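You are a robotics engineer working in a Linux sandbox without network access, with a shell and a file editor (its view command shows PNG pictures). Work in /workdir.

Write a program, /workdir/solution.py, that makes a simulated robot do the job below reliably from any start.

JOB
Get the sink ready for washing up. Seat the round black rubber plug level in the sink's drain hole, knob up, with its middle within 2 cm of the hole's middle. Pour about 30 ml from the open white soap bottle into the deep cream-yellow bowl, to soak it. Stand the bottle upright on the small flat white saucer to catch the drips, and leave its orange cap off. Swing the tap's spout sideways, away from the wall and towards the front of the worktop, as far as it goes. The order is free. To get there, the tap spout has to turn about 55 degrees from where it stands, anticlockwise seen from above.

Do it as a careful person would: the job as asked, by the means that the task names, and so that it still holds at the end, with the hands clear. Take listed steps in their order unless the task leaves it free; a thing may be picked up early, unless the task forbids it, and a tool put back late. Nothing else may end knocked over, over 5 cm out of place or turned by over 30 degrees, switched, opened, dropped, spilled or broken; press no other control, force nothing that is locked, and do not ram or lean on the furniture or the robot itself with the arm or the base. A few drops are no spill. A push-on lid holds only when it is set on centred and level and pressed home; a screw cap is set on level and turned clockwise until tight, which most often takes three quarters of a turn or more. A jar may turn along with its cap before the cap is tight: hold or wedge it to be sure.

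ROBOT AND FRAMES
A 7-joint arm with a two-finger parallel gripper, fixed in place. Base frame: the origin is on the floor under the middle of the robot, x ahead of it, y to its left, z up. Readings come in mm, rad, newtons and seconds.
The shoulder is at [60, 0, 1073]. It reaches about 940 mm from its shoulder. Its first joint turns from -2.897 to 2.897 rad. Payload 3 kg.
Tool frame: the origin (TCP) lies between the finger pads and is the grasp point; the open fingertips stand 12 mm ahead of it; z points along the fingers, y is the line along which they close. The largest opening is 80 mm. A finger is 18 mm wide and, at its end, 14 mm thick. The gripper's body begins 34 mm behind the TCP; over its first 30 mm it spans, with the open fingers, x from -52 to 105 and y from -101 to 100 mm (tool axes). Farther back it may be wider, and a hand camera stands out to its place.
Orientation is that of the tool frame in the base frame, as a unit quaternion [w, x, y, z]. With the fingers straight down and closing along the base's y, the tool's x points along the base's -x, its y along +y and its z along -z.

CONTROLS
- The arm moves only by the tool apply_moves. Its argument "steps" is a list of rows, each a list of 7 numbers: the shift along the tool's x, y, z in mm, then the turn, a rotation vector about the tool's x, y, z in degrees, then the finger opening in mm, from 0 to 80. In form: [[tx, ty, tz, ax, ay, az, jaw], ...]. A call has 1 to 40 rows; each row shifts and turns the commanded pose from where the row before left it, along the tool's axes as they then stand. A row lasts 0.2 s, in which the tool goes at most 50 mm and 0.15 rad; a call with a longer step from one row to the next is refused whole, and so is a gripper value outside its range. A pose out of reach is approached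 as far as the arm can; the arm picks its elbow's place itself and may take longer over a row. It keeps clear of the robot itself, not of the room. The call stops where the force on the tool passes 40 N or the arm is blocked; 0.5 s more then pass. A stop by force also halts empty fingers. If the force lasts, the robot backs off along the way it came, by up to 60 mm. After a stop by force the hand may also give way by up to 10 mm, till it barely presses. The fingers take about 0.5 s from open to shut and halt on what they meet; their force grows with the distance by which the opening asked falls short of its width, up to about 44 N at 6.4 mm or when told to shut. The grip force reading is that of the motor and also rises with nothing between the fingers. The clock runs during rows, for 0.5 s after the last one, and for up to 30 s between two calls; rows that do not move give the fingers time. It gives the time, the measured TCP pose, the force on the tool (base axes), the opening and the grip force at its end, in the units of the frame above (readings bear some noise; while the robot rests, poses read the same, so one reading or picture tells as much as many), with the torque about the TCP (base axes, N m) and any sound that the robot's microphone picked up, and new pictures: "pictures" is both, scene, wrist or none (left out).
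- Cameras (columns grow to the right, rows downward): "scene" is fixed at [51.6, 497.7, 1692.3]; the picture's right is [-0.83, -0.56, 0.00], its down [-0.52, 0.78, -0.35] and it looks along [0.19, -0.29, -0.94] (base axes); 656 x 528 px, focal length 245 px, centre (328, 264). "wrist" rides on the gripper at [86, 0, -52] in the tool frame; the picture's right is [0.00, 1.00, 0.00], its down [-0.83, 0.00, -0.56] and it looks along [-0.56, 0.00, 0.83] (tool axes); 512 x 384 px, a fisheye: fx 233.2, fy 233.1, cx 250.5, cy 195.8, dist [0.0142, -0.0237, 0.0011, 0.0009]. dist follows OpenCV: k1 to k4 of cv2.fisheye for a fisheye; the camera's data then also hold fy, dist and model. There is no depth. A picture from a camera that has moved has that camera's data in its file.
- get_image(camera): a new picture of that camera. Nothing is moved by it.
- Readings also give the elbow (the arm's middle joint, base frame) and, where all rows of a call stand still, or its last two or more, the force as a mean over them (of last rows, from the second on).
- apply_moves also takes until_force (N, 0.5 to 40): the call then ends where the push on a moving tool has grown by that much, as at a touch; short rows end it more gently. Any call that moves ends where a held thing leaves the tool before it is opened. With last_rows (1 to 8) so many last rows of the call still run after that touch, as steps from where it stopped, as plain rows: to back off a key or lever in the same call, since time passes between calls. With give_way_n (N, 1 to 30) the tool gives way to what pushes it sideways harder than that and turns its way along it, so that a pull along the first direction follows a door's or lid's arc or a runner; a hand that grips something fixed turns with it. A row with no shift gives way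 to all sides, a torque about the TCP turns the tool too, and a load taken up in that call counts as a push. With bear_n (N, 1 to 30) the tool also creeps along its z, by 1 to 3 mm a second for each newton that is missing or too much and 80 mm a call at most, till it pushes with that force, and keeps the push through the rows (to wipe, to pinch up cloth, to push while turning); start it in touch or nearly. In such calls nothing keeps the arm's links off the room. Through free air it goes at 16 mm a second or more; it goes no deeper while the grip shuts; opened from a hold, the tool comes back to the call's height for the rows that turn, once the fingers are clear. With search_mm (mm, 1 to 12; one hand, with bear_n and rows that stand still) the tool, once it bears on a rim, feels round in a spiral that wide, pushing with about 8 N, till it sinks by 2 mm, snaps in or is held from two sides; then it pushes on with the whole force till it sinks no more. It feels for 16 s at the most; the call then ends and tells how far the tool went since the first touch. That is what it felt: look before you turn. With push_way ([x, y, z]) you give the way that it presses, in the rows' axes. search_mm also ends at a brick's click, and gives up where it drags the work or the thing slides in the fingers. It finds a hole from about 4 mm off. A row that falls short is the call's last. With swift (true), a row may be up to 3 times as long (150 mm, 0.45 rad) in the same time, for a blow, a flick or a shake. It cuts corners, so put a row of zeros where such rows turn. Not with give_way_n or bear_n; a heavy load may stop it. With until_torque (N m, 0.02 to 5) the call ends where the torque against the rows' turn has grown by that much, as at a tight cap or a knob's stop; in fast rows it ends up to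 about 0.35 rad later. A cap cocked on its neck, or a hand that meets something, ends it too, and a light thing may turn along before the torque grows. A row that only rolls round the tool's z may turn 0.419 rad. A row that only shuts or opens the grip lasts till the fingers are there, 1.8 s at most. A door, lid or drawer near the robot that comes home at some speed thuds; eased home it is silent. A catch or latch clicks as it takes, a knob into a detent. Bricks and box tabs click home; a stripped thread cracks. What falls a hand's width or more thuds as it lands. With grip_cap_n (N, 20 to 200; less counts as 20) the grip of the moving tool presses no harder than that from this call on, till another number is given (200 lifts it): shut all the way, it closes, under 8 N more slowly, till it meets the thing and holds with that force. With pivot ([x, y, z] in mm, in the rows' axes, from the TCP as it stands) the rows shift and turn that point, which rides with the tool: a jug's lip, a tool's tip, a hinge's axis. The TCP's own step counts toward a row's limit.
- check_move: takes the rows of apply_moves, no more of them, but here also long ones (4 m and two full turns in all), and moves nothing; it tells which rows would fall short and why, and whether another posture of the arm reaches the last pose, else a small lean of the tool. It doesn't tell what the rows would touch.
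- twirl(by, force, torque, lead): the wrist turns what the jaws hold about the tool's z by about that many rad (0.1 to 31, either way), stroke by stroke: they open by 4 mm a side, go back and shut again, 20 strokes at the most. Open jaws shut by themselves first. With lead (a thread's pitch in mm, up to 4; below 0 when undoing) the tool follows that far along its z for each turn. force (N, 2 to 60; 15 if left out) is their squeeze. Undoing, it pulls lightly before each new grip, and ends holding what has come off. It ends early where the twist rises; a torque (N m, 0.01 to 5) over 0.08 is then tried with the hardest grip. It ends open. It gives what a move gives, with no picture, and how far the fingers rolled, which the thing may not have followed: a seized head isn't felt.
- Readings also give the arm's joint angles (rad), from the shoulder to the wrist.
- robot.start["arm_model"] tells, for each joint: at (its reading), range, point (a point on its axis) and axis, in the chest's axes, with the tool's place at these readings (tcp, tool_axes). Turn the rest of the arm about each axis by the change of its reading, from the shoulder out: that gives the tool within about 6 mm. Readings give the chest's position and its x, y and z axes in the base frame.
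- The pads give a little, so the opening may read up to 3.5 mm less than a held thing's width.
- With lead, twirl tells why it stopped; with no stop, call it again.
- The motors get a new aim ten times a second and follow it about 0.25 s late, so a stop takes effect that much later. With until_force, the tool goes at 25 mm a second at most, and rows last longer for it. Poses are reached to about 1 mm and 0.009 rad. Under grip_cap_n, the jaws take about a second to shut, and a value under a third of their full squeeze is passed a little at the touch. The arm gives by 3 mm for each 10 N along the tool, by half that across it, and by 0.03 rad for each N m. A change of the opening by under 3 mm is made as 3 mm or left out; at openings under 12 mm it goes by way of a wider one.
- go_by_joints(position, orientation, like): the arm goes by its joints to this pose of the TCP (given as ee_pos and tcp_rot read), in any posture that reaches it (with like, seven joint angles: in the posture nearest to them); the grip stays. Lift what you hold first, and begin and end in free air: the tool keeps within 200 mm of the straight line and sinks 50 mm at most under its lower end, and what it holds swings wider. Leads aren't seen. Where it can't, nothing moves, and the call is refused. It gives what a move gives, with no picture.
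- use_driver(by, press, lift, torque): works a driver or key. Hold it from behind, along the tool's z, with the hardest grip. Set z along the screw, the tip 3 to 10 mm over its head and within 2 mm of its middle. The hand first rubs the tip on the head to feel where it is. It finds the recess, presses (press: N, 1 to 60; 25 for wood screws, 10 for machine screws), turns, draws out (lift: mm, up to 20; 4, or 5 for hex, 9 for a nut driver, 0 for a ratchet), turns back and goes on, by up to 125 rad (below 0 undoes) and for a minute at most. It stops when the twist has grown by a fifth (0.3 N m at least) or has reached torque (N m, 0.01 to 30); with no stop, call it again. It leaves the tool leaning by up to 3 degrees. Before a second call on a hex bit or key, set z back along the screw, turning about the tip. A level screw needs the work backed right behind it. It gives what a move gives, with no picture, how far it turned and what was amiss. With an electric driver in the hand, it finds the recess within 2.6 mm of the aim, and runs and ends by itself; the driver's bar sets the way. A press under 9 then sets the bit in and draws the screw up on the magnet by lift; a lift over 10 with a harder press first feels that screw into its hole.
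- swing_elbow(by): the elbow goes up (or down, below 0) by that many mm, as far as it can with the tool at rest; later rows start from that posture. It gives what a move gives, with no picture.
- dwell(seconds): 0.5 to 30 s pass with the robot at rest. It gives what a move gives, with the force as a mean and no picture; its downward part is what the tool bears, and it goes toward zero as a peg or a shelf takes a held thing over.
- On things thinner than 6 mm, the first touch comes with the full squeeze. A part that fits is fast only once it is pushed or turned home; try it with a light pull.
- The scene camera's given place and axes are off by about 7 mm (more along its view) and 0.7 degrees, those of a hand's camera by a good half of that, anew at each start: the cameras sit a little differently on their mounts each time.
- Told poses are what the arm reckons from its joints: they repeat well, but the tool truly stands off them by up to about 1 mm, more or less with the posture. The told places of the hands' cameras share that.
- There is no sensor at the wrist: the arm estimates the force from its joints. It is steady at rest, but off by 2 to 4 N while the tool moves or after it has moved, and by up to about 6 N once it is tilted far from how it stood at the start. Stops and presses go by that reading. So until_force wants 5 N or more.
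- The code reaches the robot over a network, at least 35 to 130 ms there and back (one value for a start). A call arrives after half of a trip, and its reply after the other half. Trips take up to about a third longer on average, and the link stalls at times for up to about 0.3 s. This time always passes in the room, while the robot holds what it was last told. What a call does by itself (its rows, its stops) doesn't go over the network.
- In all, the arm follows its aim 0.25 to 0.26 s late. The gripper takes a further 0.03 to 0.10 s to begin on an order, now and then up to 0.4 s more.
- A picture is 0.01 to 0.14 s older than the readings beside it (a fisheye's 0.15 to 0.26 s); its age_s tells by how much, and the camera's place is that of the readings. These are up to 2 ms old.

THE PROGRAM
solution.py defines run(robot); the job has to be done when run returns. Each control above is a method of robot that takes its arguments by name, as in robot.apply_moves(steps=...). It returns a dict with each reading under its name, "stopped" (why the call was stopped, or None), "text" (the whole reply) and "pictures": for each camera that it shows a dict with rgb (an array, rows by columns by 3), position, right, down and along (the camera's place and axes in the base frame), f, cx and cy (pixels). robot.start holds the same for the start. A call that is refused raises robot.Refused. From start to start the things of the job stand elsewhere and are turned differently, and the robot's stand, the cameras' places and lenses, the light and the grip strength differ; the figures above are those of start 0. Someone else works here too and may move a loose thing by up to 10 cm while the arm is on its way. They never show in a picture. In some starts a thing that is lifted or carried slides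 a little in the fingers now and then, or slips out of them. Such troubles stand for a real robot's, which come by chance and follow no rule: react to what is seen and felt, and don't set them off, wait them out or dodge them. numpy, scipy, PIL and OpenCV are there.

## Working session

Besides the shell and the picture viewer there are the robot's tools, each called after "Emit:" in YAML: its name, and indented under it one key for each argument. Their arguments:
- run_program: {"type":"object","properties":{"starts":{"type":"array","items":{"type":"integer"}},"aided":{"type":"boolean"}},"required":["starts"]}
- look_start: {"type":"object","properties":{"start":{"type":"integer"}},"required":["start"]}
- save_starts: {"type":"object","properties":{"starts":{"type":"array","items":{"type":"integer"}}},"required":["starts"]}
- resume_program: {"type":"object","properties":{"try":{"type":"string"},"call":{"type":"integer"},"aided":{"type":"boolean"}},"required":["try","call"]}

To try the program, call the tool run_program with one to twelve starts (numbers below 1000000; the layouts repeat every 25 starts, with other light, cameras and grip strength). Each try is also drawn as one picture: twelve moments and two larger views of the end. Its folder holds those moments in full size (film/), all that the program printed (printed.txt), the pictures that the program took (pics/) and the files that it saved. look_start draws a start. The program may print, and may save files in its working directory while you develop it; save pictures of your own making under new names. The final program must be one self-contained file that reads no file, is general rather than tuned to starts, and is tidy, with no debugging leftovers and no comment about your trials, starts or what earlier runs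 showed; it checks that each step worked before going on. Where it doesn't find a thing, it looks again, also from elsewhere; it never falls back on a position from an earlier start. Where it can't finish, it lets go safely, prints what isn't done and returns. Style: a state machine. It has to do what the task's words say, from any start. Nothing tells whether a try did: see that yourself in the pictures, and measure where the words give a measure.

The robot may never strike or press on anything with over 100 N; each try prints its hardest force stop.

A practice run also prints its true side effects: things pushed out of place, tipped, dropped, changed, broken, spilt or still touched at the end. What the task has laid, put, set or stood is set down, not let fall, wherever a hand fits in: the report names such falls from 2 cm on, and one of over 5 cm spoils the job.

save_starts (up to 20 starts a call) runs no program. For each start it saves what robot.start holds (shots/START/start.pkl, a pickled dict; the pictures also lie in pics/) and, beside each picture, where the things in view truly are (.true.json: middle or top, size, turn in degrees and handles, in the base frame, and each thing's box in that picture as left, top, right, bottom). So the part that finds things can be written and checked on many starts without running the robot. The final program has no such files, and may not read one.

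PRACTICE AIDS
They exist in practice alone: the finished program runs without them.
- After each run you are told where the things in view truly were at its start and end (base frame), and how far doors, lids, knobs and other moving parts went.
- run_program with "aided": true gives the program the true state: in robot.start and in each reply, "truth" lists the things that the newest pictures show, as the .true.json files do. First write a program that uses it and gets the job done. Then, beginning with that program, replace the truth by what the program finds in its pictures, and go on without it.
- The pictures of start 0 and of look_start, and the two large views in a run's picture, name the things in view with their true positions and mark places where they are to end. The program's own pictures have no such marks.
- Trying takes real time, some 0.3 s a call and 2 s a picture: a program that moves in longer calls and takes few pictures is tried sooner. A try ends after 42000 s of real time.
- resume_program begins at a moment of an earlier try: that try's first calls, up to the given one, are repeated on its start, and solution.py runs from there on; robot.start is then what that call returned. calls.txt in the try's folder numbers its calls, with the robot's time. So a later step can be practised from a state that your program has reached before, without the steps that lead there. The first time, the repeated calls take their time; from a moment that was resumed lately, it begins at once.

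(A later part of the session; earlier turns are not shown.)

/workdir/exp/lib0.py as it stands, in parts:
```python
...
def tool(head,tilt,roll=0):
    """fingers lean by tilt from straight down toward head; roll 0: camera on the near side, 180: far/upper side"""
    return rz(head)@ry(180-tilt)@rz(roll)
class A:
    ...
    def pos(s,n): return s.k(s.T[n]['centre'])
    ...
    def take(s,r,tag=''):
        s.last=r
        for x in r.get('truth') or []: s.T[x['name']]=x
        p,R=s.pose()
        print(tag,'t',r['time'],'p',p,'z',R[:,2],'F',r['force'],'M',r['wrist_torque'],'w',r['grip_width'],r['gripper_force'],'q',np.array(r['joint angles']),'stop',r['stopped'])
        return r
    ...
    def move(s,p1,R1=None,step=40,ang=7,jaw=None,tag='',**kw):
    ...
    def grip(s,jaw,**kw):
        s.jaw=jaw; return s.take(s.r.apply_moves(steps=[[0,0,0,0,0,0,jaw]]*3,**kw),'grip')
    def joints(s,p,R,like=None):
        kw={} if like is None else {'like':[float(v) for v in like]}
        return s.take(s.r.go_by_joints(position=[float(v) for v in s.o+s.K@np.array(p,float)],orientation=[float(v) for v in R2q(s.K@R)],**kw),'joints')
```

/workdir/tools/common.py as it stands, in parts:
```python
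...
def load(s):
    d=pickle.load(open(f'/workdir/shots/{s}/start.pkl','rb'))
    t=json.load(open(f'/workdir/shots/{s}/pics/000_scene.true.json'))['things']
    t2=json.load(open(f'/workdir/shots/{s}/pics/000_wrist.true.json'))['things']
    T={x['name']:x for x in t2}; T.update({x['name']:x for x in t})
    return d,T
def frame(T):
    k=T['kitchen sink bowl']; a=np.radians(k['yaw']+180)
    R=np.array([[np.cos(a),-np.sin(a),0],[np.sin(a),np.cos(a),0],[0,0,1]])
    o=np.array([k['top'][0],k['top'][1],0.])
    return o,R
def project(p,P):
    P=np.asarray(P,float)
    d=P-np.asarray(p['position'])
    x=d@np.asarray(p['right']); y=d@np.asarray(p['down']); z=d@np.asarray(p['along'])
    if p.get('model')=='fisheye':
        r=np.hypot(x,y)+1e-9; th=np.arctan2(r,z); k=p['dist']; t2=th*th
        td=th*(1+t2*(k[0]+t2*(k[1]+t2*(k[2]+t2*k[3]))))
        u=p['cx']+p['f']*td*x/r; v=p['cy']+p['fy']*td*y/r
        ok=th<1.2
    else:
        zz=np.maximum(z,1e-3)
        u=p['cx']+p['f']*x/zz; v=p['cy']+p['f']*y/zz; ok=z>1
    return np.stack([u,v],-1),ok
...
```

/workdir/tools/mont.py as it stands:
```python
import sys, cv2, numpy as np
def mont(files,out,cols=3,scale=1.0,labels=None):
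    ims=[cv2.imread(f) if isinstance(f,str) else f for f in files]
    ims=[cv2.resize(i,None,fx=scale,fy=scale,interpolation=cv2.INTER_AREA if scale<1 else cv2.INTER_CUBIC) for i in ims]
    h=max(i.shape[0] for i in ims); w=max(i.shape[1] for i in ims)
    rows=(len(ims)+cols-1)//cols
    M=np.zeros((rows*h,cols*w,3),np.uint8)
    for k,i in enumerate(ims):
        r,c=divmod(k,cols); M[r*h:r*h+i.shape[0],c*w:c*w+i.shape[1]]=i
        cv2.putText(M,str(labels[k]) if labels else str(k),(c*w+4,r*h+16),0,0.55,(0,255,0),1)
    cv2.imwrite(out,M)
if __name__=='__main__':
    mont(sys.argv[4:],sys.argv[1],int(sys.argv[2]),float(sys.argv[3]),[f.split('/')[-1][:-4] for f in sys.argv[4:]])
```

View /workdir/view/a.png

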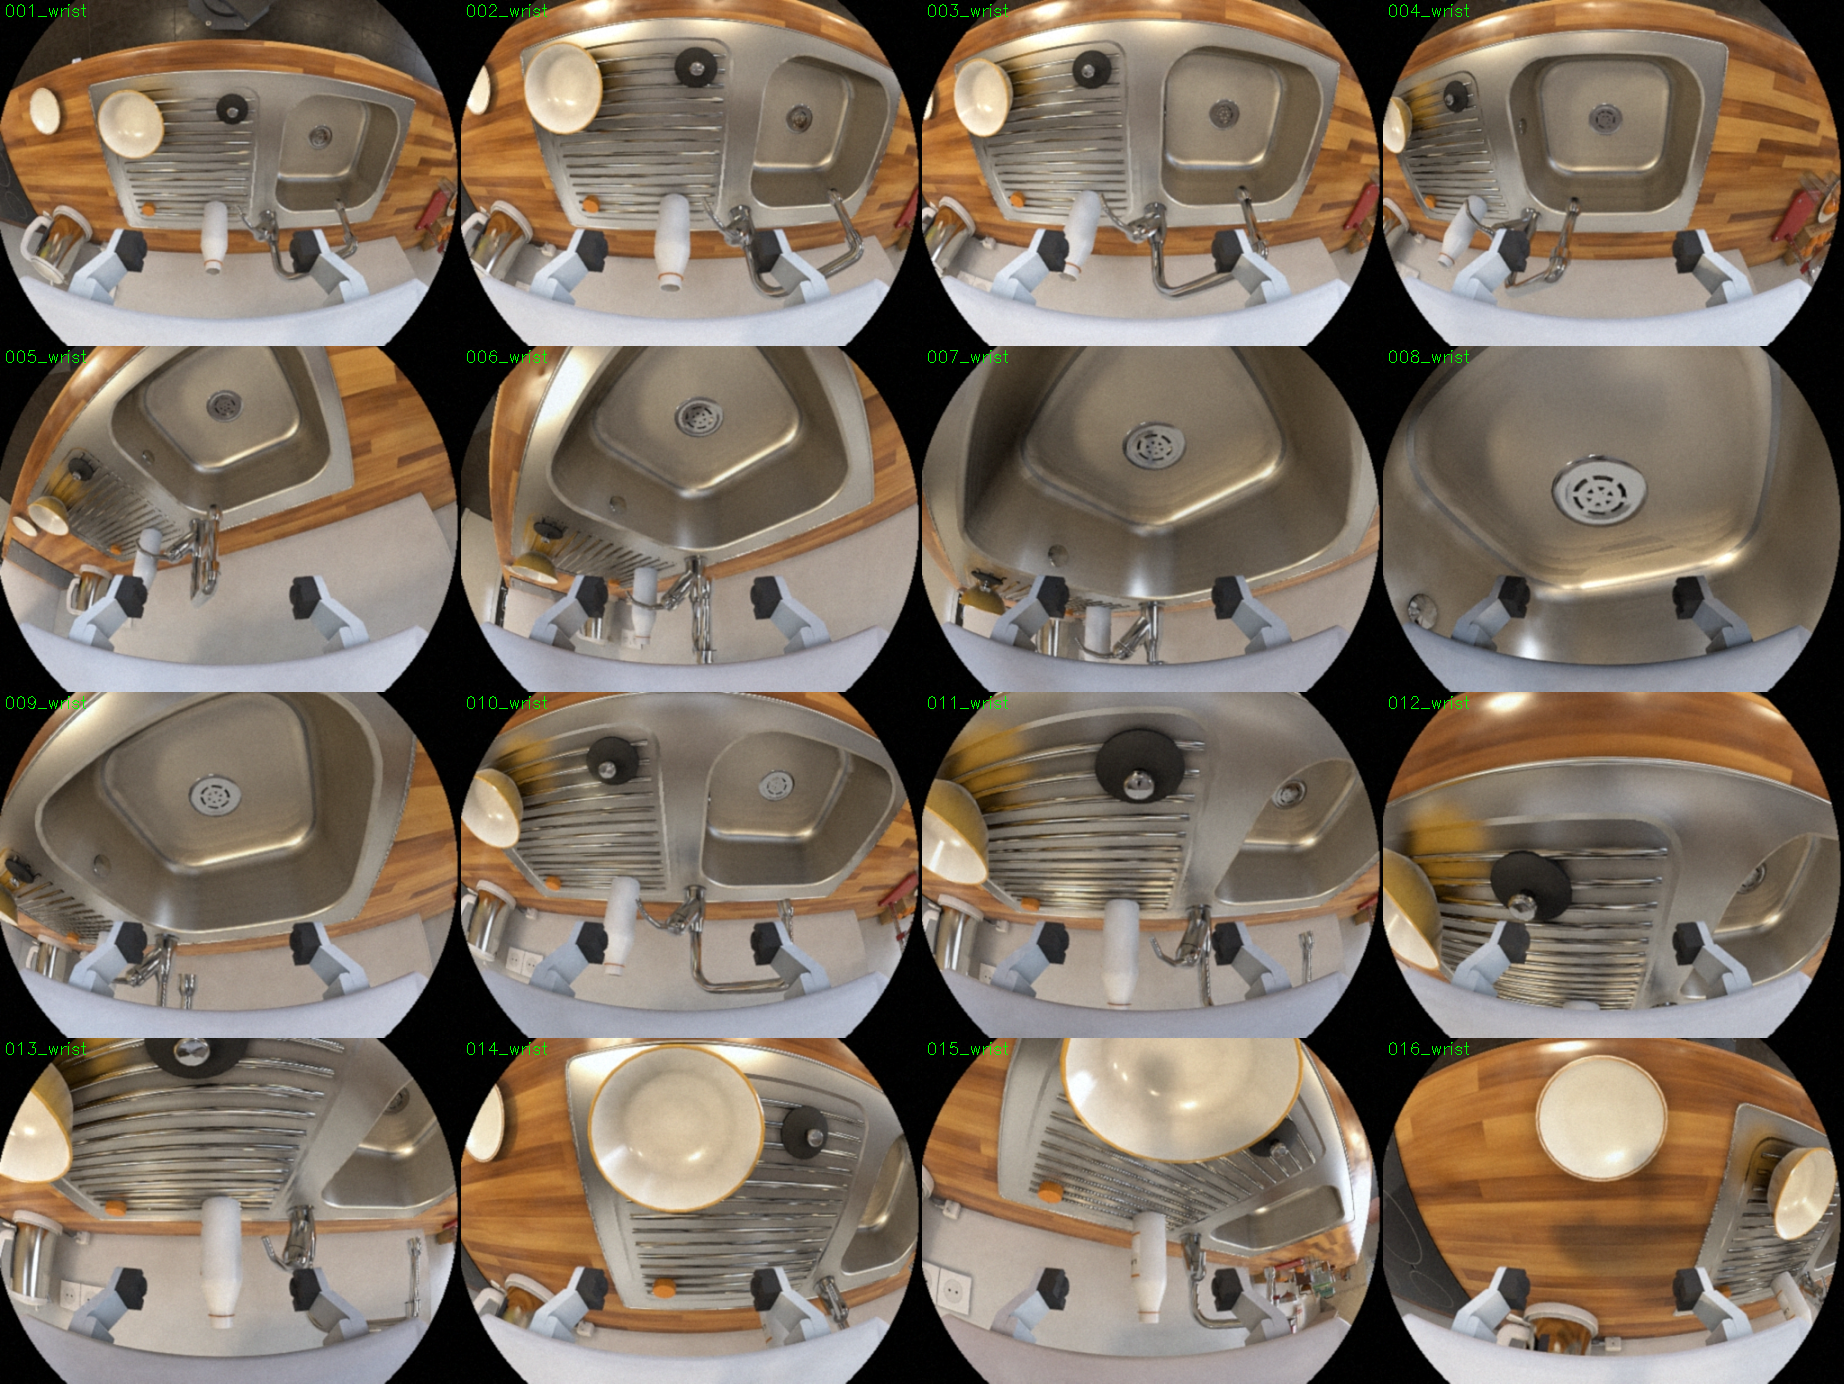

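```bash
cd /workdir; cat >> tools/common.py <<'E'
def pic(path):
    p=json.load(open(path+'.json')); p['rgb']=cv2.imread(path+'.png')[...,::-1].copy(); return p
def toK(p,o,R):
    q=dict(p); q['position']=(np.array(p['position'])-o)@R
    for k in('right','down','along'): q[k]=np.array(p[k])@R
    return q
def plane(p,c,e1,e2,r1,r2,res,grid=20):
    a=np.arange(r1[0],r1[1],res); b=np.arange(r2[1],r2[0],-res)
    A,B=np.meshgrid(a,b)
    P=np.array(c,float)+A[...,None]*np.array(e1,float)+B[...,None]*np.array(e2,float)
    uv,ok=project(p,P); uv[~ok]=-10
    im=cv2.remap(p['rgb'],uv[...,0].astype('f4'),uv[...,1].astype('f4'),cv2.INTER_CUBIC)[...,::-1].copy()
    if grid:
        ov=im.copy()
        for v in np.arange(np.ceil(r1[0]/grid)*grid,r1[1],grid):
            x=int(round((v-r1[0])/res)); cv2.line(ov,(x,0),(x,im.shape[0]),(255,255,0),1); cv2.putText(im,'%d'%v,(x+1,im.shape[0]-3),0,0.33,(0,0,255),1)
        for v in np.arange(np.ceil(r2[0]/grid)*grid,r2[1],grid):
            y=int(round((r2[1]-v)/res)); cv2.line(ov,(0,y),(im.shape[1],y),(255,255,0),1); cv2.putText(im,'%d'%v,(1,y-1),0,0.33,(0,0,255),1)
        im=cv2.addWeighted(im,0.75,ov,0.25,0)
    return im
def facing(p,c):
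    d=np.array(c[:2],float)-p['position'][:2]; d/=np.linalg.norm(d); return np.array([d[1],-d[0],0])
E
cd tools; python3 -c "
from common import *
from mont import mont
d,T=load(1); o,R=frame(T)
P=lambda n,c='wrist':toK(pic('../runs/003_start1/pics/%03d_%s'%(n,c)),o,R)
e=np.array([-1,1,0])/2**.5
ims=[plane(P(n),[175,-176,0],-e,[0,0,1],(-240,60),(890,1190),0.5) for n in(3,10,2)]
b=[144,-319,0]
ims+=[plane(P(n),b,facing(P(n),b),[0,0,1],(-150,150),(850,1150),0.5) for n in(13,)]
e=np.array([-0.76,-0.65,0])
ims+=[plane(P(n),[175,-176,0],e,[0,0,1],(-100,200),(850,1150),0.5) for n in(6,4)]
mont(ims,'../view/a.png',3,1)
"
```

```text
(no output)
```

View /workdir/view/a.png

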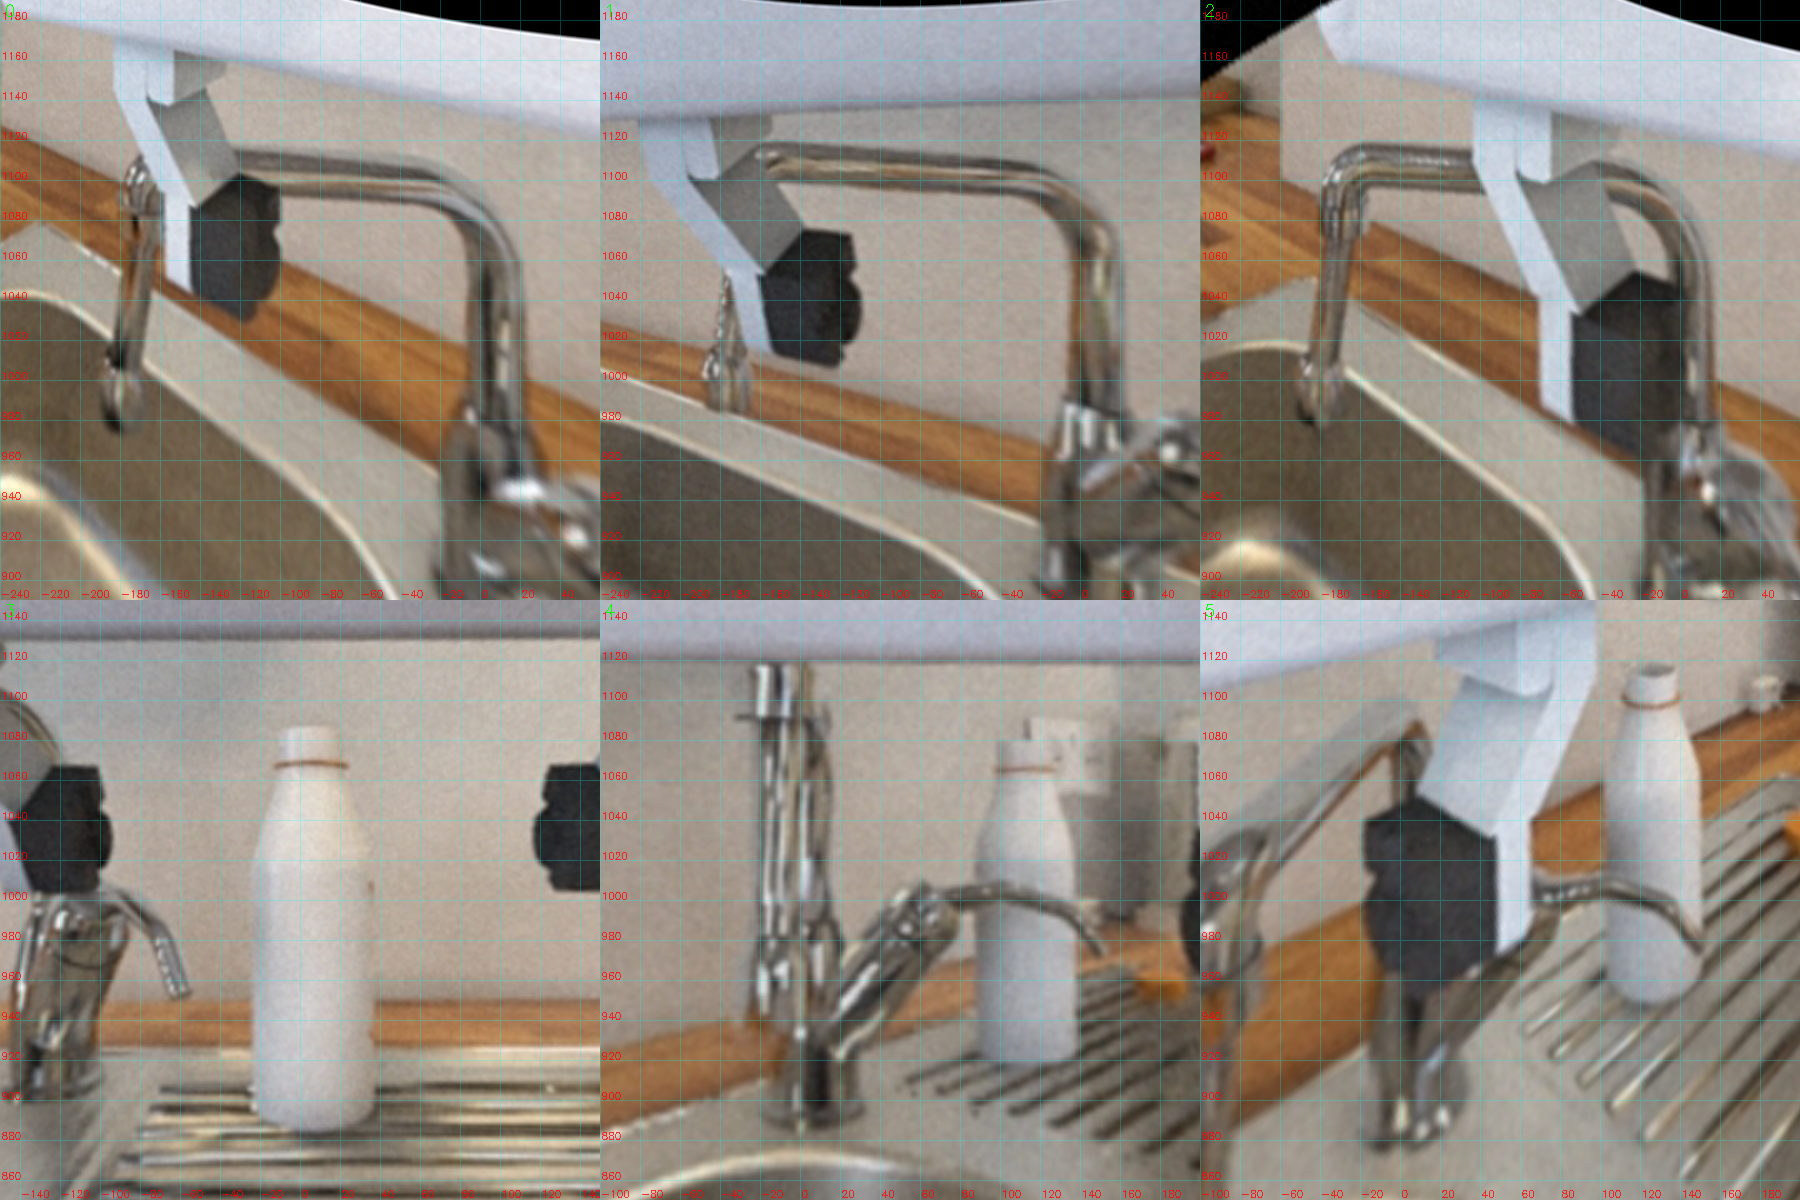

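```bash
cd /workdir
cd tools; python3 -c "
from common import *
from mont import mont
import glob
fs=sorted(glob.glob('../runs/003_start1/film/*')); print(fs)
mont([fs[i] for i in(0,3,4,5,7,9)],'../view/a.png',3,1)
im=cv2.imread(fs[0]); print(im.shape)
"
```

```text
['../runs/003_start1/film/00_0s.png', '../runs/003_start1/film/01_4s.png', '../runs/003_start1/film/02_6s.png', '../runs/003_start1/film/03_10s.png', '../runs/003_start1/film/04_14s.png', '../runs/003_start1/film/05_18s.png', '../runs/003_start1/film/06_20s.png', '../runs/003_start1/film/07_24s.png', '../runs/003_start1/film/08_28s.png', '../runs/003_start1/film/09_32s.png', '../runs/003_start1/film/10_34s.png', '../runs/003_start1/film/11_42s.png']
(400, 640, 3)
```

View /workdir/view/a.png

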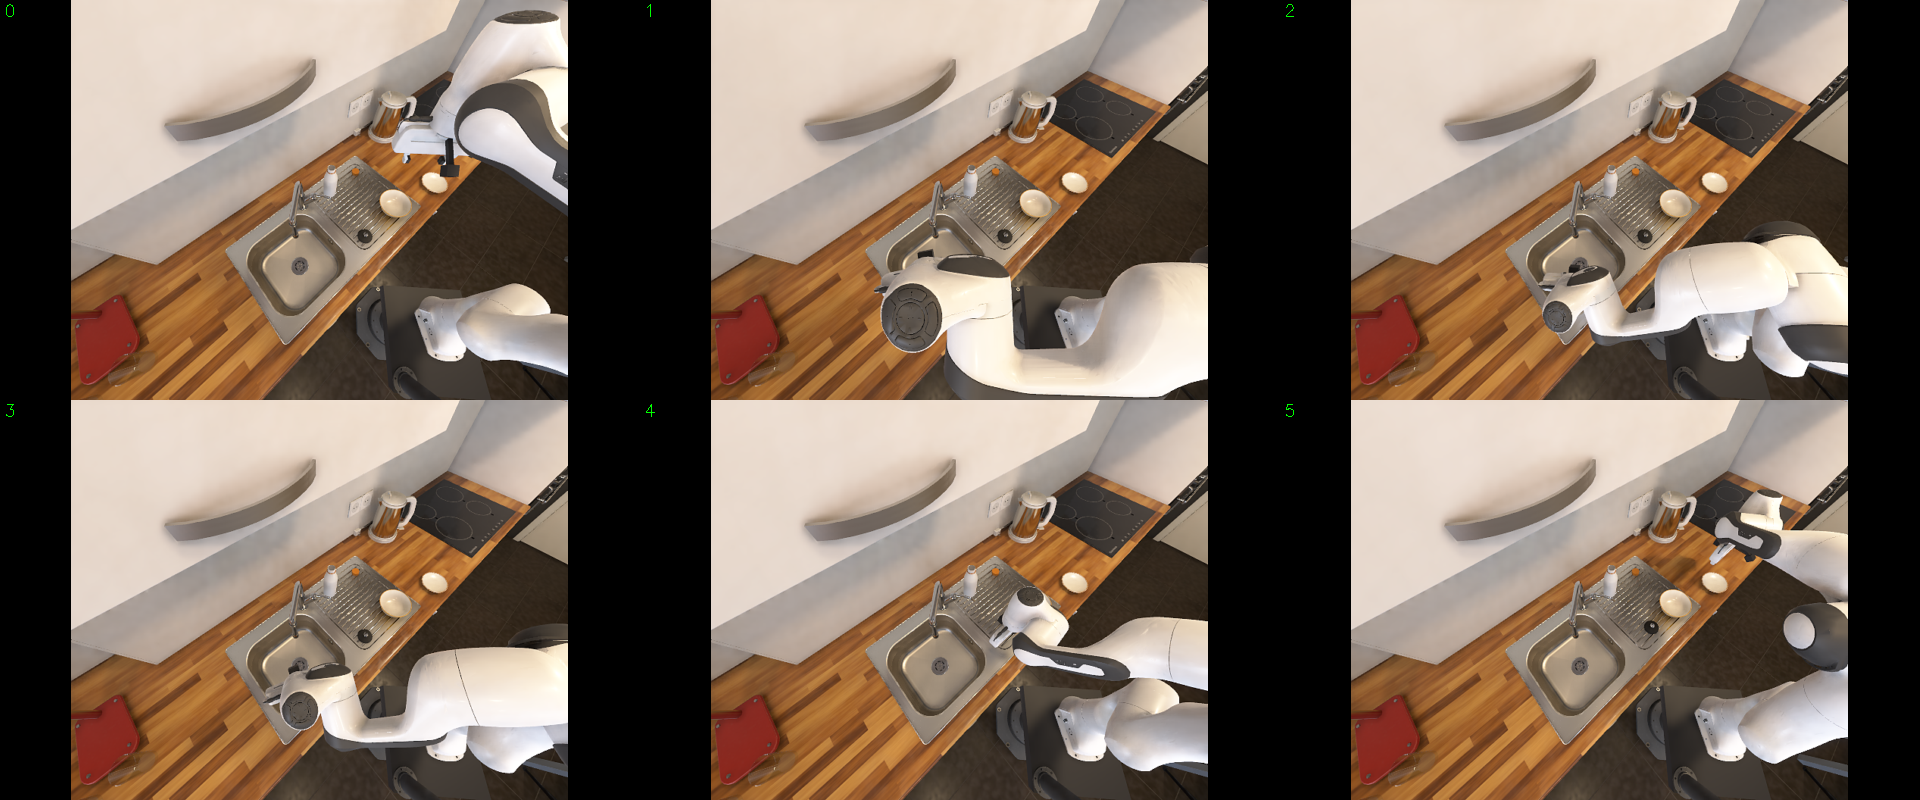

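```bash
cd /workdir; cat > exp/kin.py <<'E'
def cross_matrix(a):
    return np.array([[0,-a[2],a[1]],[a[2],0,-a[0]],[-a[1],a[0],0.]])
def hand_spheres():
    s=[]
    for y in np.linspace(-80,80,7):
        s+=[(0,y,-56,22),(0,y,-78,30)]
    s+=[(0,0,-110,45),(0,0,-140,46),(0,45,-122,30),(0,70,-120,22)]
    s+=[(90,0,-58,24),(90,14,-58,20),(90,-14,-58,20),(60,0,-80,16),(40,0,-92,16)]
    return np.array(s,float)
class Kin:
    def __init__(s,start,o,K):
        m=start['arm_model']; C=np.array(start['chest axes']).T; c=np.array(start['chest position'])
        s.q0=np.array(m['at']); s.lo,s.hi=np.array(m['range']).T
        s.pt=((np.array(m['point'])@C.T+c)-o)@K; ax=np.array(m['axis'])@C.T@K; s.ax=ax/np.linalg.norm(ax,axis=1)[:,None]
        s.p0=(np.array(m['tcp'])@C.T+c-o)@K; s.R0=Rot.from_matrix(K.T@C@np.array(m['tool_axes']).T).as_matrix()
        s.S=np.array([cross_matrix(a) for a in s.ax]); s.S2=s.S@s.S
        P,a=s.pt,s.ax; W=P[4]; B=[]
        for t in(.4,.7,1): B.append((2,P[1]+t*(P[2]-P[1]),62))
        for t in(-55,0,55): B.append((3,P[3]+t*a[3],60))
        for t in(330,280,225): B.append((4,W-t*a[4],60))
        for t,u,r in((180,50,45),(130,82,35),(90,88,35),(50,92,35),(0,82,50),(0,35,52),(0,-5,52)): B.append((4,W-t*a[4]+u*a[5],r))
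        for t in(70,105,142): B.append((5,P[6]-t*a[6],47))
        for x,y,z,r in hand_spheres(): B.append((6,s.p0+s.R0@[x,y,z],r))
        s.link=np.array([b[0] for b in B]); s.ball=np.array([b[1] for b in B]); s.rad=np.array([b[2] for b in B],float)
    def links(s,q):
        d=np.atleast_2d(q)-s.q0; n=len(d); R=np.tile(np.eye(3),(n,1,1)); t=np.zeros((n,3)); Rs=[];ts=[]
        for j in range(7):
            r=np.eye(3)+np.sin(d[:,j,None,None])*s.S[j]+(1-np.cos(d[:,j,None,None]))*s.S2[j]
            t=t+np.einsum('nij,nj->ni',R,s.pt[j]-r@s.pt[j]); R=R@r; Rs.append(R); ts.append(t)
        return np.stack(Rs,1),np.stack(ts,1)
    def fk(s,q):
        R,t=s.links(q); return R[:,6]@s.p0+t[:,6],R[:,6]@s.R0
    def balls(s,q):
        R,t=s.links(q); return np.einsum('nbij,bj->nbi',R[:,s.link],s.ball)+t[:,s.link]
    def ik(s,p,Rt,q,iters=40,margin=.06):
        q=np.array(np.atleast_2d(q),float)
        for it in range(iters+1):
            R,t=s.links(q); tcp=R[:,6]@s.p0+t[:,6]
            e=np.concatenate([(p-tcp)/300,Rot.from_matrix(Rt@(R[:,6]@s.R0).transpose(0,2,1)).as_rotvec()],1)
            err=np.linalg.norm(e,axis=1)
            if it==iters or err.max()<1e-4: break
            a=np.einsum('njab,jb->nja',R,s.ax); c=np.einsum('njab,jb->nja',R,s.pt)+t
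            J=np.concatenate([np.cross(a,tcp[:,None]-c)/300,a],2)
            e*=np.minimum(1,.5/(err+1e-9))[:,None]
            for _ in range(2):
                dq=(J@np.linalg.solve(J.transpose(0,2,1)@J+2e-3*np.eye(6),e[...,None]))[...,0]
                stuck=((q<=s.lo+margin)&(dq<0))|((q>=s.hi-margin)&(dq>0))
                if not stuck.any(): break
                J=J*~stuck[...,None]
            q=np.clip(q+dq,s.lo+margin,s.hi-margin)
        return q,err<3e-3
def seg_dist(P,a,b):
    a=np.array(a,float);d=np.array(b,float)-a
    t=np.clip((P-a)@d/(d@d),0,1); return np.linalg.norm(P-a-t[...,None]*d,axis=-1)
def box_dist(P,lo,hi):
    d=np.maximum(np.array(lo)-P,P-np.array(hi)); return np.linalg.norm(np.maximum(d,0),axis=-1)+np.minimum(d.max(-1),0)
def cyl_dist(P,c,r,z0,z1):
    a=np.hypot(P[...,0]-c[0],P[...,1]-c[1])-r; b=np.maximum(z0-P[...,2],P[...,2]-z1)
    return np.hypot(np.maximum(a,0),np.maximum(b,0))+np.minimum(np.maximum(a,b),0)
def room(P,things,spout=135):
    top=box_dist(P,(-252,-3000,0),(400,3000,903))
    rr=np.abs(P[...,:2]-[5,0])-[85,90]; inside=60-(np.linalg.norm(np.maximum(rr,0),axis=-1)+np.minimum(rr.max(-1),0))
    basin=np.minimum(np.hypot(np.maximum(inside,0),np.maximum(P[...,2]-903,0))+np.minimum(inside,0),P[...,2]-749)
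    d=[np.maximum(top,basin),355-P[...,0],box_dist(P,(-25,-520,1510),(400,440,2000)),box_dist(P,(-150,-1700,1500),(400,-1000,2000)),cyl_dist(P,(221,-865),105,900,1150)]
    u=np.array([np.cos(np.radians(spout)),np.sin(np.radians(spout)),0]); o=np.array([175,-176,0.]); Z=np.array([0,0,1.])
    for a,b,r in((o+900*Z,o+975*Z,24),(o+975*Z,o+1095*Z,16),(o+1100*Z,o+170*u+1108*Z,13),(o+172*u+1105*Z,o+184*u+992*Z,13),
                 ((175,-176,930),(130,-215,988),22),((130,-215,998),(88,-251,1003),10),((88,-251,1003),(60,-274,975),10)):
        d.append(seg_dist(P,a,b)-r)
    for n,c in things.items():
        if n=='bottle': d+= [cyl_dist(P,c,30,902,1030),cyl_dist(P,c,20,1030,1090)]
        else:
            r,h={'bowl':(70,961),'saucer':(62,924),'plug':(32,929),'cap':(19,918)}[n]; d.append(cyl_dist(P,c,r,900,h))
    return np.min(d,0)
E
cat > tools/feas.py <<'E'
from common import *
exec(open('../exp/lib0.py').read()); exec(open('../exp/kin.py').read())
rng=np.random.default_rng(0)
import sys
def best(kin,p,R,things,n=40):
    q,ok=kin.ik(np.array(p,float),R,rng.uniform(kin.lo,kin.hi,(n,7))*[0.6,.5,.5,1,1,1,1],margin=.12)
    q=q[ok]
    if not len(q): return None,-99
    c=(room(kin.balls(q),things)-kin.rad).min(1); return q[c.argmax()],c.max()
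if __name__=='__main__':
  for s in range(25):
    d,T=load(s); o,K=frame(T); kin=Kin(d,o,K); f=lambda n:(np.array(T[n]['centre'])-o)@K
    th={'bowl':f('yellow cereal bowl'),'plug':f('sink plug'),'cap':(142,-502),'saucer':f('saucer')}
    b=f('dish soap bottle'); sa=f('saucer')
    H=range(-90,91,15)
    print('%2d'%s,'bot',' '.join('%3d'%max(-9,best(kin,[b[0],b[1],1008],tool(h,83,180),th)[1]) for h in H),'| sau',' '.join('%3d'%max(-9,best(kin,[sa[0],sa[1],1015],tool(h,83,180),th)[1]) for h in range(-120,61,15)),flush=True)
E
cd tools; time python3 feas.py
```

```text
 0 bot   8  26  24  15  15  -9  -9  15  17  26  26  28  36 | sau  40  44  47  44  66  -9  -9  69  69  69  69  69  69
 1 bot  -9  -9  -9  -9  -9  -9  -9  -9   3  17  35  55  63 | sau  38  32  32  49  -9  -9  69  69  69  69  69  69  69
 2 bot  -9  -9  -9  -9  -9  -9  -9  11  28  49  67  63  59 | sau  53  57  50  69  69  -9  -9  69  69  69  69  69  69
 3 bot  -8  25  26  26  -9  15  15  15  15  20  26  -9  -9 | sau  -9  34  63  69  69  69  69  69  -9  -9  -9  -9  -9
 4 bot  -9  -9  -9  -9  -9  -9  -9  -9  -9  -9   0   9  26 | sau   2  25  44  36  40  -9  69  69  69  69  69  69  -9
 5 bot  -9  -9  -4  24  27  27  -9  -9  17  21  27  28  35 | sau  54  45  43  65  69  -9  -9  69  69  69  69  69  69
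 6 bot  -9  -9  -9  -9  -9  -9  -9  -9   6  18  18  22  33 | sau  -9   0  20  44  68  -9  69  69  69  69  69  69  -9
 7 bot  -9  -9  -3  16  -9  -9  25  18  18  -9  -9  -9  -9 | sau  -9  -9  -9  27  33  19  49  58  69  -9  -9  -9  -9
 8 bot  -9  -8  -6  -9  -9  -9  15  15  18  26  26  -9  -9 | sau   4  31  36  48  69  -9  69  69  69  69  69  69  -9
 9 bot  61  73  73  73  -9  -9  58  58  52  47  47  47  27 | sau  23  56  69  69  -9  69  69  69  -9  -9  -9  -9  -9
10 bot  -9  -9  -9  -2  15  10  -9  18  18  22  33  33  41 | sau  36  35  43  69  69  -9  -9  69  69  69  69  69  69
11 bot  -7  20  26  23  -9  -9  17  23  26  28  36  52  -9 | sau  42  62  69  69  -9  -9  69  69  69  69  -9  -9  -9
12 bot  -9  -9  -9  -9  -9  -9  -9  -9  -9   3  24  48  56 | sau  40  51  69  69  -9  69  69  69  69  69  -9  -9  -9
13 bot  -9   2  37  43  53  43  -9  29  28  18  18  18  14 | sau  31  31  38  68  69  -9  -9  69  69  69  69  69  69
14 bot  -9   9  22  16  -9  -9  15  15  16  24  26  27  35 | sau  23  37  36  37  -9  -9  69  69  69  69  69  69  -9
15 bot   0  -7   8  23  -9  -9  29  22  18  18  19  30  29 | sau  23  27  27  37  -9  -9  63  69  69  69  69  69  -9
16 bot  -9  -9   5  35  -9  33  21  20  23  42  34  -9  -9 | sau  16  25  25  29  -9  -9  45  61  69  69  69  -9  -9
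17 bot  -9  -9  -9  -9  -7   9  -9  -9  16  15  18  25  26 | sau  52  69  61  69  69  -9  -9  69  69  69  69  69  69
18 bot  10  26  21  16  -9  -9  23  26  27  35  50  69  39 | sau  62  69  69  69  -9  -9  69  69  69  69  69  69  -9
19 bot   5  26  26  19  15  -9  -9  15  23  26  26  34  40 | sau   8  31  50  40  50  69  -9  69  69  69  69  69  69
20 bot  -9  -9  -9  -9  -9  -9  -9  -9  -9  -9  -9   5  -9 | sau   0  20  32  42  69  -9  -9  69  69  69  69  69  69
21 bot  -9  -9  -9   6  -3  -9  -9  26  24  32  63  63  58 | sau  28  39  41  40  -9  -9  69  69  69  69  69  69  -9
22 bot  -9  -9  -9  -9  -9  -9  -9  -6  13  32  53  61  63 | sau  26  34  53  43  57  -9  69  69  69  69  69  69  -9
23 bot  -9  -9  -9  -9  13  -9  21  25  25  43  58  58  -9 | sau  22  30  25  24  25  -9  -9  37  46  62  69  69  69
24 bot  -9  -9  -9  -9  -9  -9  -9  15  15  15  16  23  26 | sau  69  69  69  69  -9  -9  69  69  69  69  69  69  -9
real	0m13.164s
user	0m13.065s
sys	0m0.129s
```

```bash
cd /workdir; cat > exp/e2.py <<'E'
rng=np.random.default_rng(0)
def goj(a,kin,p,R,things={},near=None):
    q,ok=kin.ik(np.array(p,float),R,rng.uniform(kin.lo,kin.hi,(100,7))*[0.6,.5,.5,1,1,1,1],margin=.25)
    q=q[ok]; q0=np.array(a.last['joint angles'])
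    c=np.linalg.norm((q-q0)*[2,2,2,1,.5,.5,.3],axis=1); q=q[c.argmin()]
    print('like',q); return a.joints(p,R,q)
def run(robot):
    a=A(robot); kin=Kin(robot.start,a.o,a.K)
    B='dish soap bottle'
    h=60; R=tool(h,83,180); z=R[:,2]
    b=a.pos(B); g=np.array([b[0],b[1],1008])
    a.move([-150,-400,1300],tool(0,0))
    goj(a,kin,g-140*z+[0,0,200],R)
    a.move(g-120*z,R,pictures='both')
    a.move(g-60*z,R,pictures='both')
    b=a.pos(B); g=np.array([b[0],b[1],1008]); print('bottle',b)
    a.move(g-60*z,R,pictures='both')
    a.move(g-4*z,R,step=15,pictures='both')
    a.grip(0,grip_cap_n=30,pictures='both')
    a.move(g+[0,0,90],R,step=20,pictures='both')
    print(a.T[B])
    c=a.pos('yellow cereal bowl')
    up=R.T@[0,0,1]; fw=R.T@[np.cos(np.radians(h)),np.sin(np.radians(h)),0]
    lip=82*up+14*fw+[0,0,4]
    for th in [0,20,40,50,55,60,65,70,74,78,82,86,90]:
        Rt=tool(h,83-th,180)
        zl=max(1010,975+188*np.cos(np.radians(th))+16*np.sin(np.radians(th))-(60 if th>45 else 0))
        p=np.array([c[0],c[1],zl])-Rt@lip
        a.move(p,Rt,step=25,ang=4,tag='th%d'%th,pictures='both')
        r=a.take(robot.dwell(seconds=2)); print('   mean',r['mean force'])
        r=robot.get_image(camera='wrist'); a.T.update({x['name']:x for x in r['truth']})
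        print('   ',a.T[B],a.T['yellow cereal bowl'])
    a.move([c[0],c[1],1100],R,pictures='both')
    print('\n'*1500)
E
cat exp/lib0.py exp/kin.py exp/e2.py > solution.py
```

```text
(no output)
```

Emit:
run_program:
  starts: [2]
  aided: true

```text
start 2: the program ran to its end; ended at 74 s after 48 calls; force stops 0; side effects: dish soap is still touched; picture: runs/004_start2/film.png
truly, at the start (base frame, mm): sink plug middle [432.0, 532.0, 915.0], turned 61.0 degrees; kitchen sink bowl top [223.0, 679.0, 749.0], turned -135.0 degrees; dish soap bottle middle [573.0, 521.0, 996.0], turned 51.0 degrees; yellow cereal bowl middle [431.0, 303.0, 932.0], turned 162.0 degrees; saucer middle [669.0, 33.0, 912.0], turned 152.0 degrees; tap spout middle [395.0, 678.0, 1085.0], turned to 20.0 degrees (shut -10.0, open 75.0)
truly, at the end (base frame, mm): sink plug middle [432.0, 532.0, 915.0], turned 61.0 degrees; kitchen sink bowl top [223.0, 679.0, 749.0], turned -135.0 degrees; dish soap bottle middle [429.0, 310.0, 1086.0], turned 59.0 degrees; yellow cereal bowl middle [425.0, 325.0, 932.0], turned 167.0 degrees; saucer middle [669.0, 33.0, 912.0], turned 152.0 degrees; tap spout middle [395.0, 678.0, 1085.0], turned to 20.0 degrees (shut -10.0, open 75.0); kitchen tap lever middle [465.0, 607.0, 1000.0], turned to -0.0 degrees (shut 0.0, open 28.0); lid middle [679.0, 424.0, 910.0], turned -135.0 degrees
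truly, parts that move: tap spout turns from -10 (shut) to 75 (open) degrees: 20 at the start, 20 to 20 on the way, 20 at the end; kitchen tap lever turns from 0 (shut) to 28 (open) degrees: -0 at the start, -0 to -0 on the way, -0 at the end; kettle lid turns from 0 (shut) to 80 (open) degrees: -0 at the start, -0 to -0 on the way, -0 at the end
9.0], 'yaw': 162.0, 'tilt': 0, 'foot_top_z': [902.0, 961.0]}
th90 t 67.4 p [-159.59 -484.16 1027.3 ] z [-0.06 -0.11 -0.99] F [-0.7, 1.9, -4.0] M [-0.07, -0.04, -0.05] w 57.1 17.3 q [ 0.55 -0.22  0.01  2.43 -0.14  0.96  1.94] stop None
    err [-0.04 -0.61 -0.67] [-0.4  -0.08 -0.36]
 t 69.9 p [-159.66 -484.23 1027.4 ] z [-0.06 -0.11 -0.99] F [-0.7, 1.9, -4.1] M [-0.09, -0.03, -0.07] w 57.1 17.0 q [ 0.55 -0.22  0.01  2.43 -0.14  0.97  1.94] stop None
   mean [-0.71, 1.88, -4.03]
    {'name': 'dish soap bottle', 'centre': [456.0, 212.0, 1017.0], 'size': [60.0, 60.0, 188.0], 'yaw': 36.0, 'tilt': 67, 'foot_top_z': [942.0, 1093.0]} {'name': 'yellow cereal bowl', 'centre': [431.0, 303.0, 932.0], 'size': [140.0, 140.0, 59.0], 'yaw': 162.0, 'tilt': 0, 'foot_top_z': [902.0, 961.0]}
 t 73.5 p [-118.51 -412.24 1099.9 ] z [ 0.5   0.86 -0.13] F [1.9, -3.7, -2.9] M [-0.1, -0.13, 0.37] w 57.1 16.2 q [ 0.8  -0.15 -0.52  2.48  1.44  1.41  0.81] stop None
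    err [ 0.28  0.71 -0.1 ] [ 0.05 -0.29  0.44]
```

```bash
cd /workdir; grep -v '^$' runs/004_start2/printed.txt | grep -v err | grep -v '^ t ' | sed -e "s/'size'[^]]*],//g; s/{'name': 'yellow.*//; s/'name': 'dish soap bottle',//; s/ z \[[^]]*\]//" | cut -c1-170 | head -60; ls runs/004_start2/pics/*wrist.png | wc -l; python3 tools/mont.py view/a.png 4 0.8 $(ls runs/004_start2/pics/*wrist.png | sed -n '2p;3p;5p;6p;7p;15p;23p;25p;27p;29p;33p;34p')
```

```text
like [ 0.74  0.3  -0.49  1.7   1.59  1.58  1.18]
joints t 5.4 p [  65.9 -479.7 1225. ] F [0.4, -4.3, 1.8] M [-0.38, -0.18, 0.24] w 79.9 0.1 q [ 0.75  0.3  -0.51  1.7   1.59  1.58  1.18] stop None
bottle [ 135.76 -359.21  996.  ]
grip t 13.2 p [ 133.5  -362.32 1008.9 ] F [1.5, -4.1, 0.5] M [-0.19, -0.25, 0.31] w 58.5 19.8 q [ 0.83  0.63 -0.35  1.7   1.81  1.42  0.87] stop None
{ 'centre': [572.0, 525.0, 1085.0],  'yaw': 51.0, 'tilt': 0, 'foot_top_z': [991.0, 1179.0]}
th0 t 18.3 p [-127.7  -427.52 1080.7 ] F [1.6, -3.7, -1.1] M [-0.19, -0.22, 0.33] w 58.5 19.6 q [ 0.72 -0.1  -0.49  2.48  1.43  1.47  0.75] stop None
   mean [1.56, -3.77, -1.08]
    { 'centre': [434.0, 290.0, 1068.0],  'yaw': 51.0, 'tilt': 0, 'foot_top_z': [973.0, 1162.0]} 
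th20 t 23.1 p [-141.56 -451.7  1087.1 ] F [0.8, -3.0, -1.5] M [-0.11, -0.14, 0.22] w 58.5 19.8 q [ 0.74 -0.25 -0.47  2.47  1.11  1.21  0.99] stop None
   mean [0.84, -3.0, -1.56]
    { 'centre': [443.0, 259.0, 1074.0],  'yaw': 49.0, 'tilt': 20, 'foot_top_z': [971.0, 1176.0]} 
th40 t 28.0 p [-151.04 -471.07 1078.7 ] F [1.6, -0.1, -2.4] M [0.01, 0.16, 0.28] w 58.5 20.1 q [ 0.68 -0.3  -0.35  2.45  0.76  1.05  1.23] stop None
   mean [1.6, 0.0, -2.38]
    { 'centre': [451.0, 235.0, 1066.0],  'yaw': 45.0, 'tilt': 37, 'foot_top_z': [965.0, 1166.0]} 
th50 t 32.1 p [-156.06 -477.23 1009.1 ] F [1.3, -1.1, -3.6] M [0.17, 0.2, 0.23] w 58.5 19.9 q [ 0.67 -0.21 -0.29  2.52  0.69  0.88  1.22] stop None
   mean [1.24, -1.12, -3.55]
    { 'centre': [452.0, 225.0, 996.0],  'yaw': 42.0, 'tilt': 44, 'foot_top_z': [900.0, 1093.0]} 
th55 t 36.1 p [-156.98 -479.84 1004.8 ] F [-0.6, -1.0, -3.0] M [0.14, -0.09, 0.21] w 58.1 19.3 q [ 0.65 -0.21 -0.26  2.52  0.59  0.85  1.3 ] stop None
   mean [-0.6, -0.97, -2.79]
    { 'centre': [453.0, 223.0, 991.0],  'yaw': 47.0, 'tilt': 39, 'foot_top_z': [891.0, 1090.0]} 
th60 t 40.0 p [-158.82 -481.12  998.4 ] F [-1.0, 1.1, 1.8] M [0.03, -0.16, 0.2] w 58.0 19.1 q [ 0.64 -0.21 -0.22  2.53  0.48  0.81  1.39] stop None
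   mean [-1.15, 1.11, 2.18]
    { 'centre': [453.0, 219.0, 985.0],  'yaw': 45.0, 'tilt': 47, 'foot_top_z': [890.0, 1080.0]} 
th65 t 44.0 p [-159.66 -484.09  990.6 ] F [-1.2, 0.7, -0.5] M [-0.09, -0.12, 0.03] w 58.0 18.4 q [ 0.63 -0.19 -0.19  2.53  0.4   0.79  1.47] stop None
   mean [-1.24, 0.65, -0.9]
    { 'centre': [455.0, 216.0, 979.0],  'yaw': 42.0, 'tilt': 54, 'foot_top_z': [890.0, 1068.0]} 
th70 t 47.9 p [-160.02 -484.16  999.1 ] F [-0.3, 1.1, -2.8] M [-0.04, -0.02, -0.02] w 57.1 17.0 q [ 0.61 -0.21 -0.15  2.52  0.27  0.8   1.59] stop None
   mean [-0.37, 1.1, -2.75]
    { 'centre': [454.0, 216.0, 985.0],  'yaw': 49.0, 'tilt': 47, 'foot_top_z': [891.0, 1080.0]} 
th74 t 51.8 p [-160.44 -485.43 1004.1 ] F [-0.5, 2.2, -3.6] M [0.06, -0.01, 0.01] w 57.1 16.9 q [ 0.59 -0.21 -0.12  2.5   0.18  0.83  1.67] stop None
   mean [-0.49, 2.15, -3.51]
    { 'centre': [455.0, 214.0, 991.0],  'yaw': 47.0, 'tilt': 51, 'foot_top_z': [899.0, 1083.0]} 
th78 t 55.8 p [-160.73 -485.29 1010.6 ] F [-1.2, 1.8, -2.7] M [0.03, -0.11, 0.05] w 57.1 16.7 q [ 0.58 -0.22 -0.08  2.49  0.08  0.85  1.74] stop None
   mean [-1.21, 1.79, -2.66]
    { 'centre': [455.0, 213.0, 998.0],  'yaw': 45.0, 'tilt': 55, 'foot_top_z': [910.0, 1086.0]} 
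th82 t 59.5 p [-160.09 -484.09 1016.4 ] F [-1.0, 1.3, -2.7] M [0.04, -0.1, 0.01] w 57.1 17.2 q [ 0.57 -0.22 -0.05  2.46  0.01  0.9   1.82] stop None
   mean [-1.0, 1.33, -2.77]
    { 'centre': [455.0, 213.0, 1005.0],  'yaw': 42.0, 'tilt': 59, 'foot_top_z': [920.0, 1089.0]} 
th86 t 63.5 p [-160.3  -484.72 1022.8 ] F [-1.3, 3.0, -3.8] M [-0.13, -0.18, -0.01] w 57.1 16.9 q [ 0.56 -0.22 -0.02  2.45 -0.07  0.93  1.89] stop None
   mean [-1.26, 3.03, -3.87]
    { 'centre': [456.0, 211.0, 1012.0],  'yaw': 39.0, 'tilt': 63, 'foot_top_z': [932.0, 1092.0]} 
th90 t 67.4 p [-159.59 -484.16 1027.3 ] F [-0.7, 1.9, -4.0] M [-0.07, -0.04, -0.05] w 57.1 17.3 q [ 0.55 -0.22  0.01  2.43 -0.14  0.96  1.94] stop None
   mean [-0.71, 1.88, -4.03]
    { 'centre': [456.0, 212.0, 1017.0],  'yaw': 36.0, 'tilt': 67, 'foot_top_z': [942.0, 1093.0]} 
34
```

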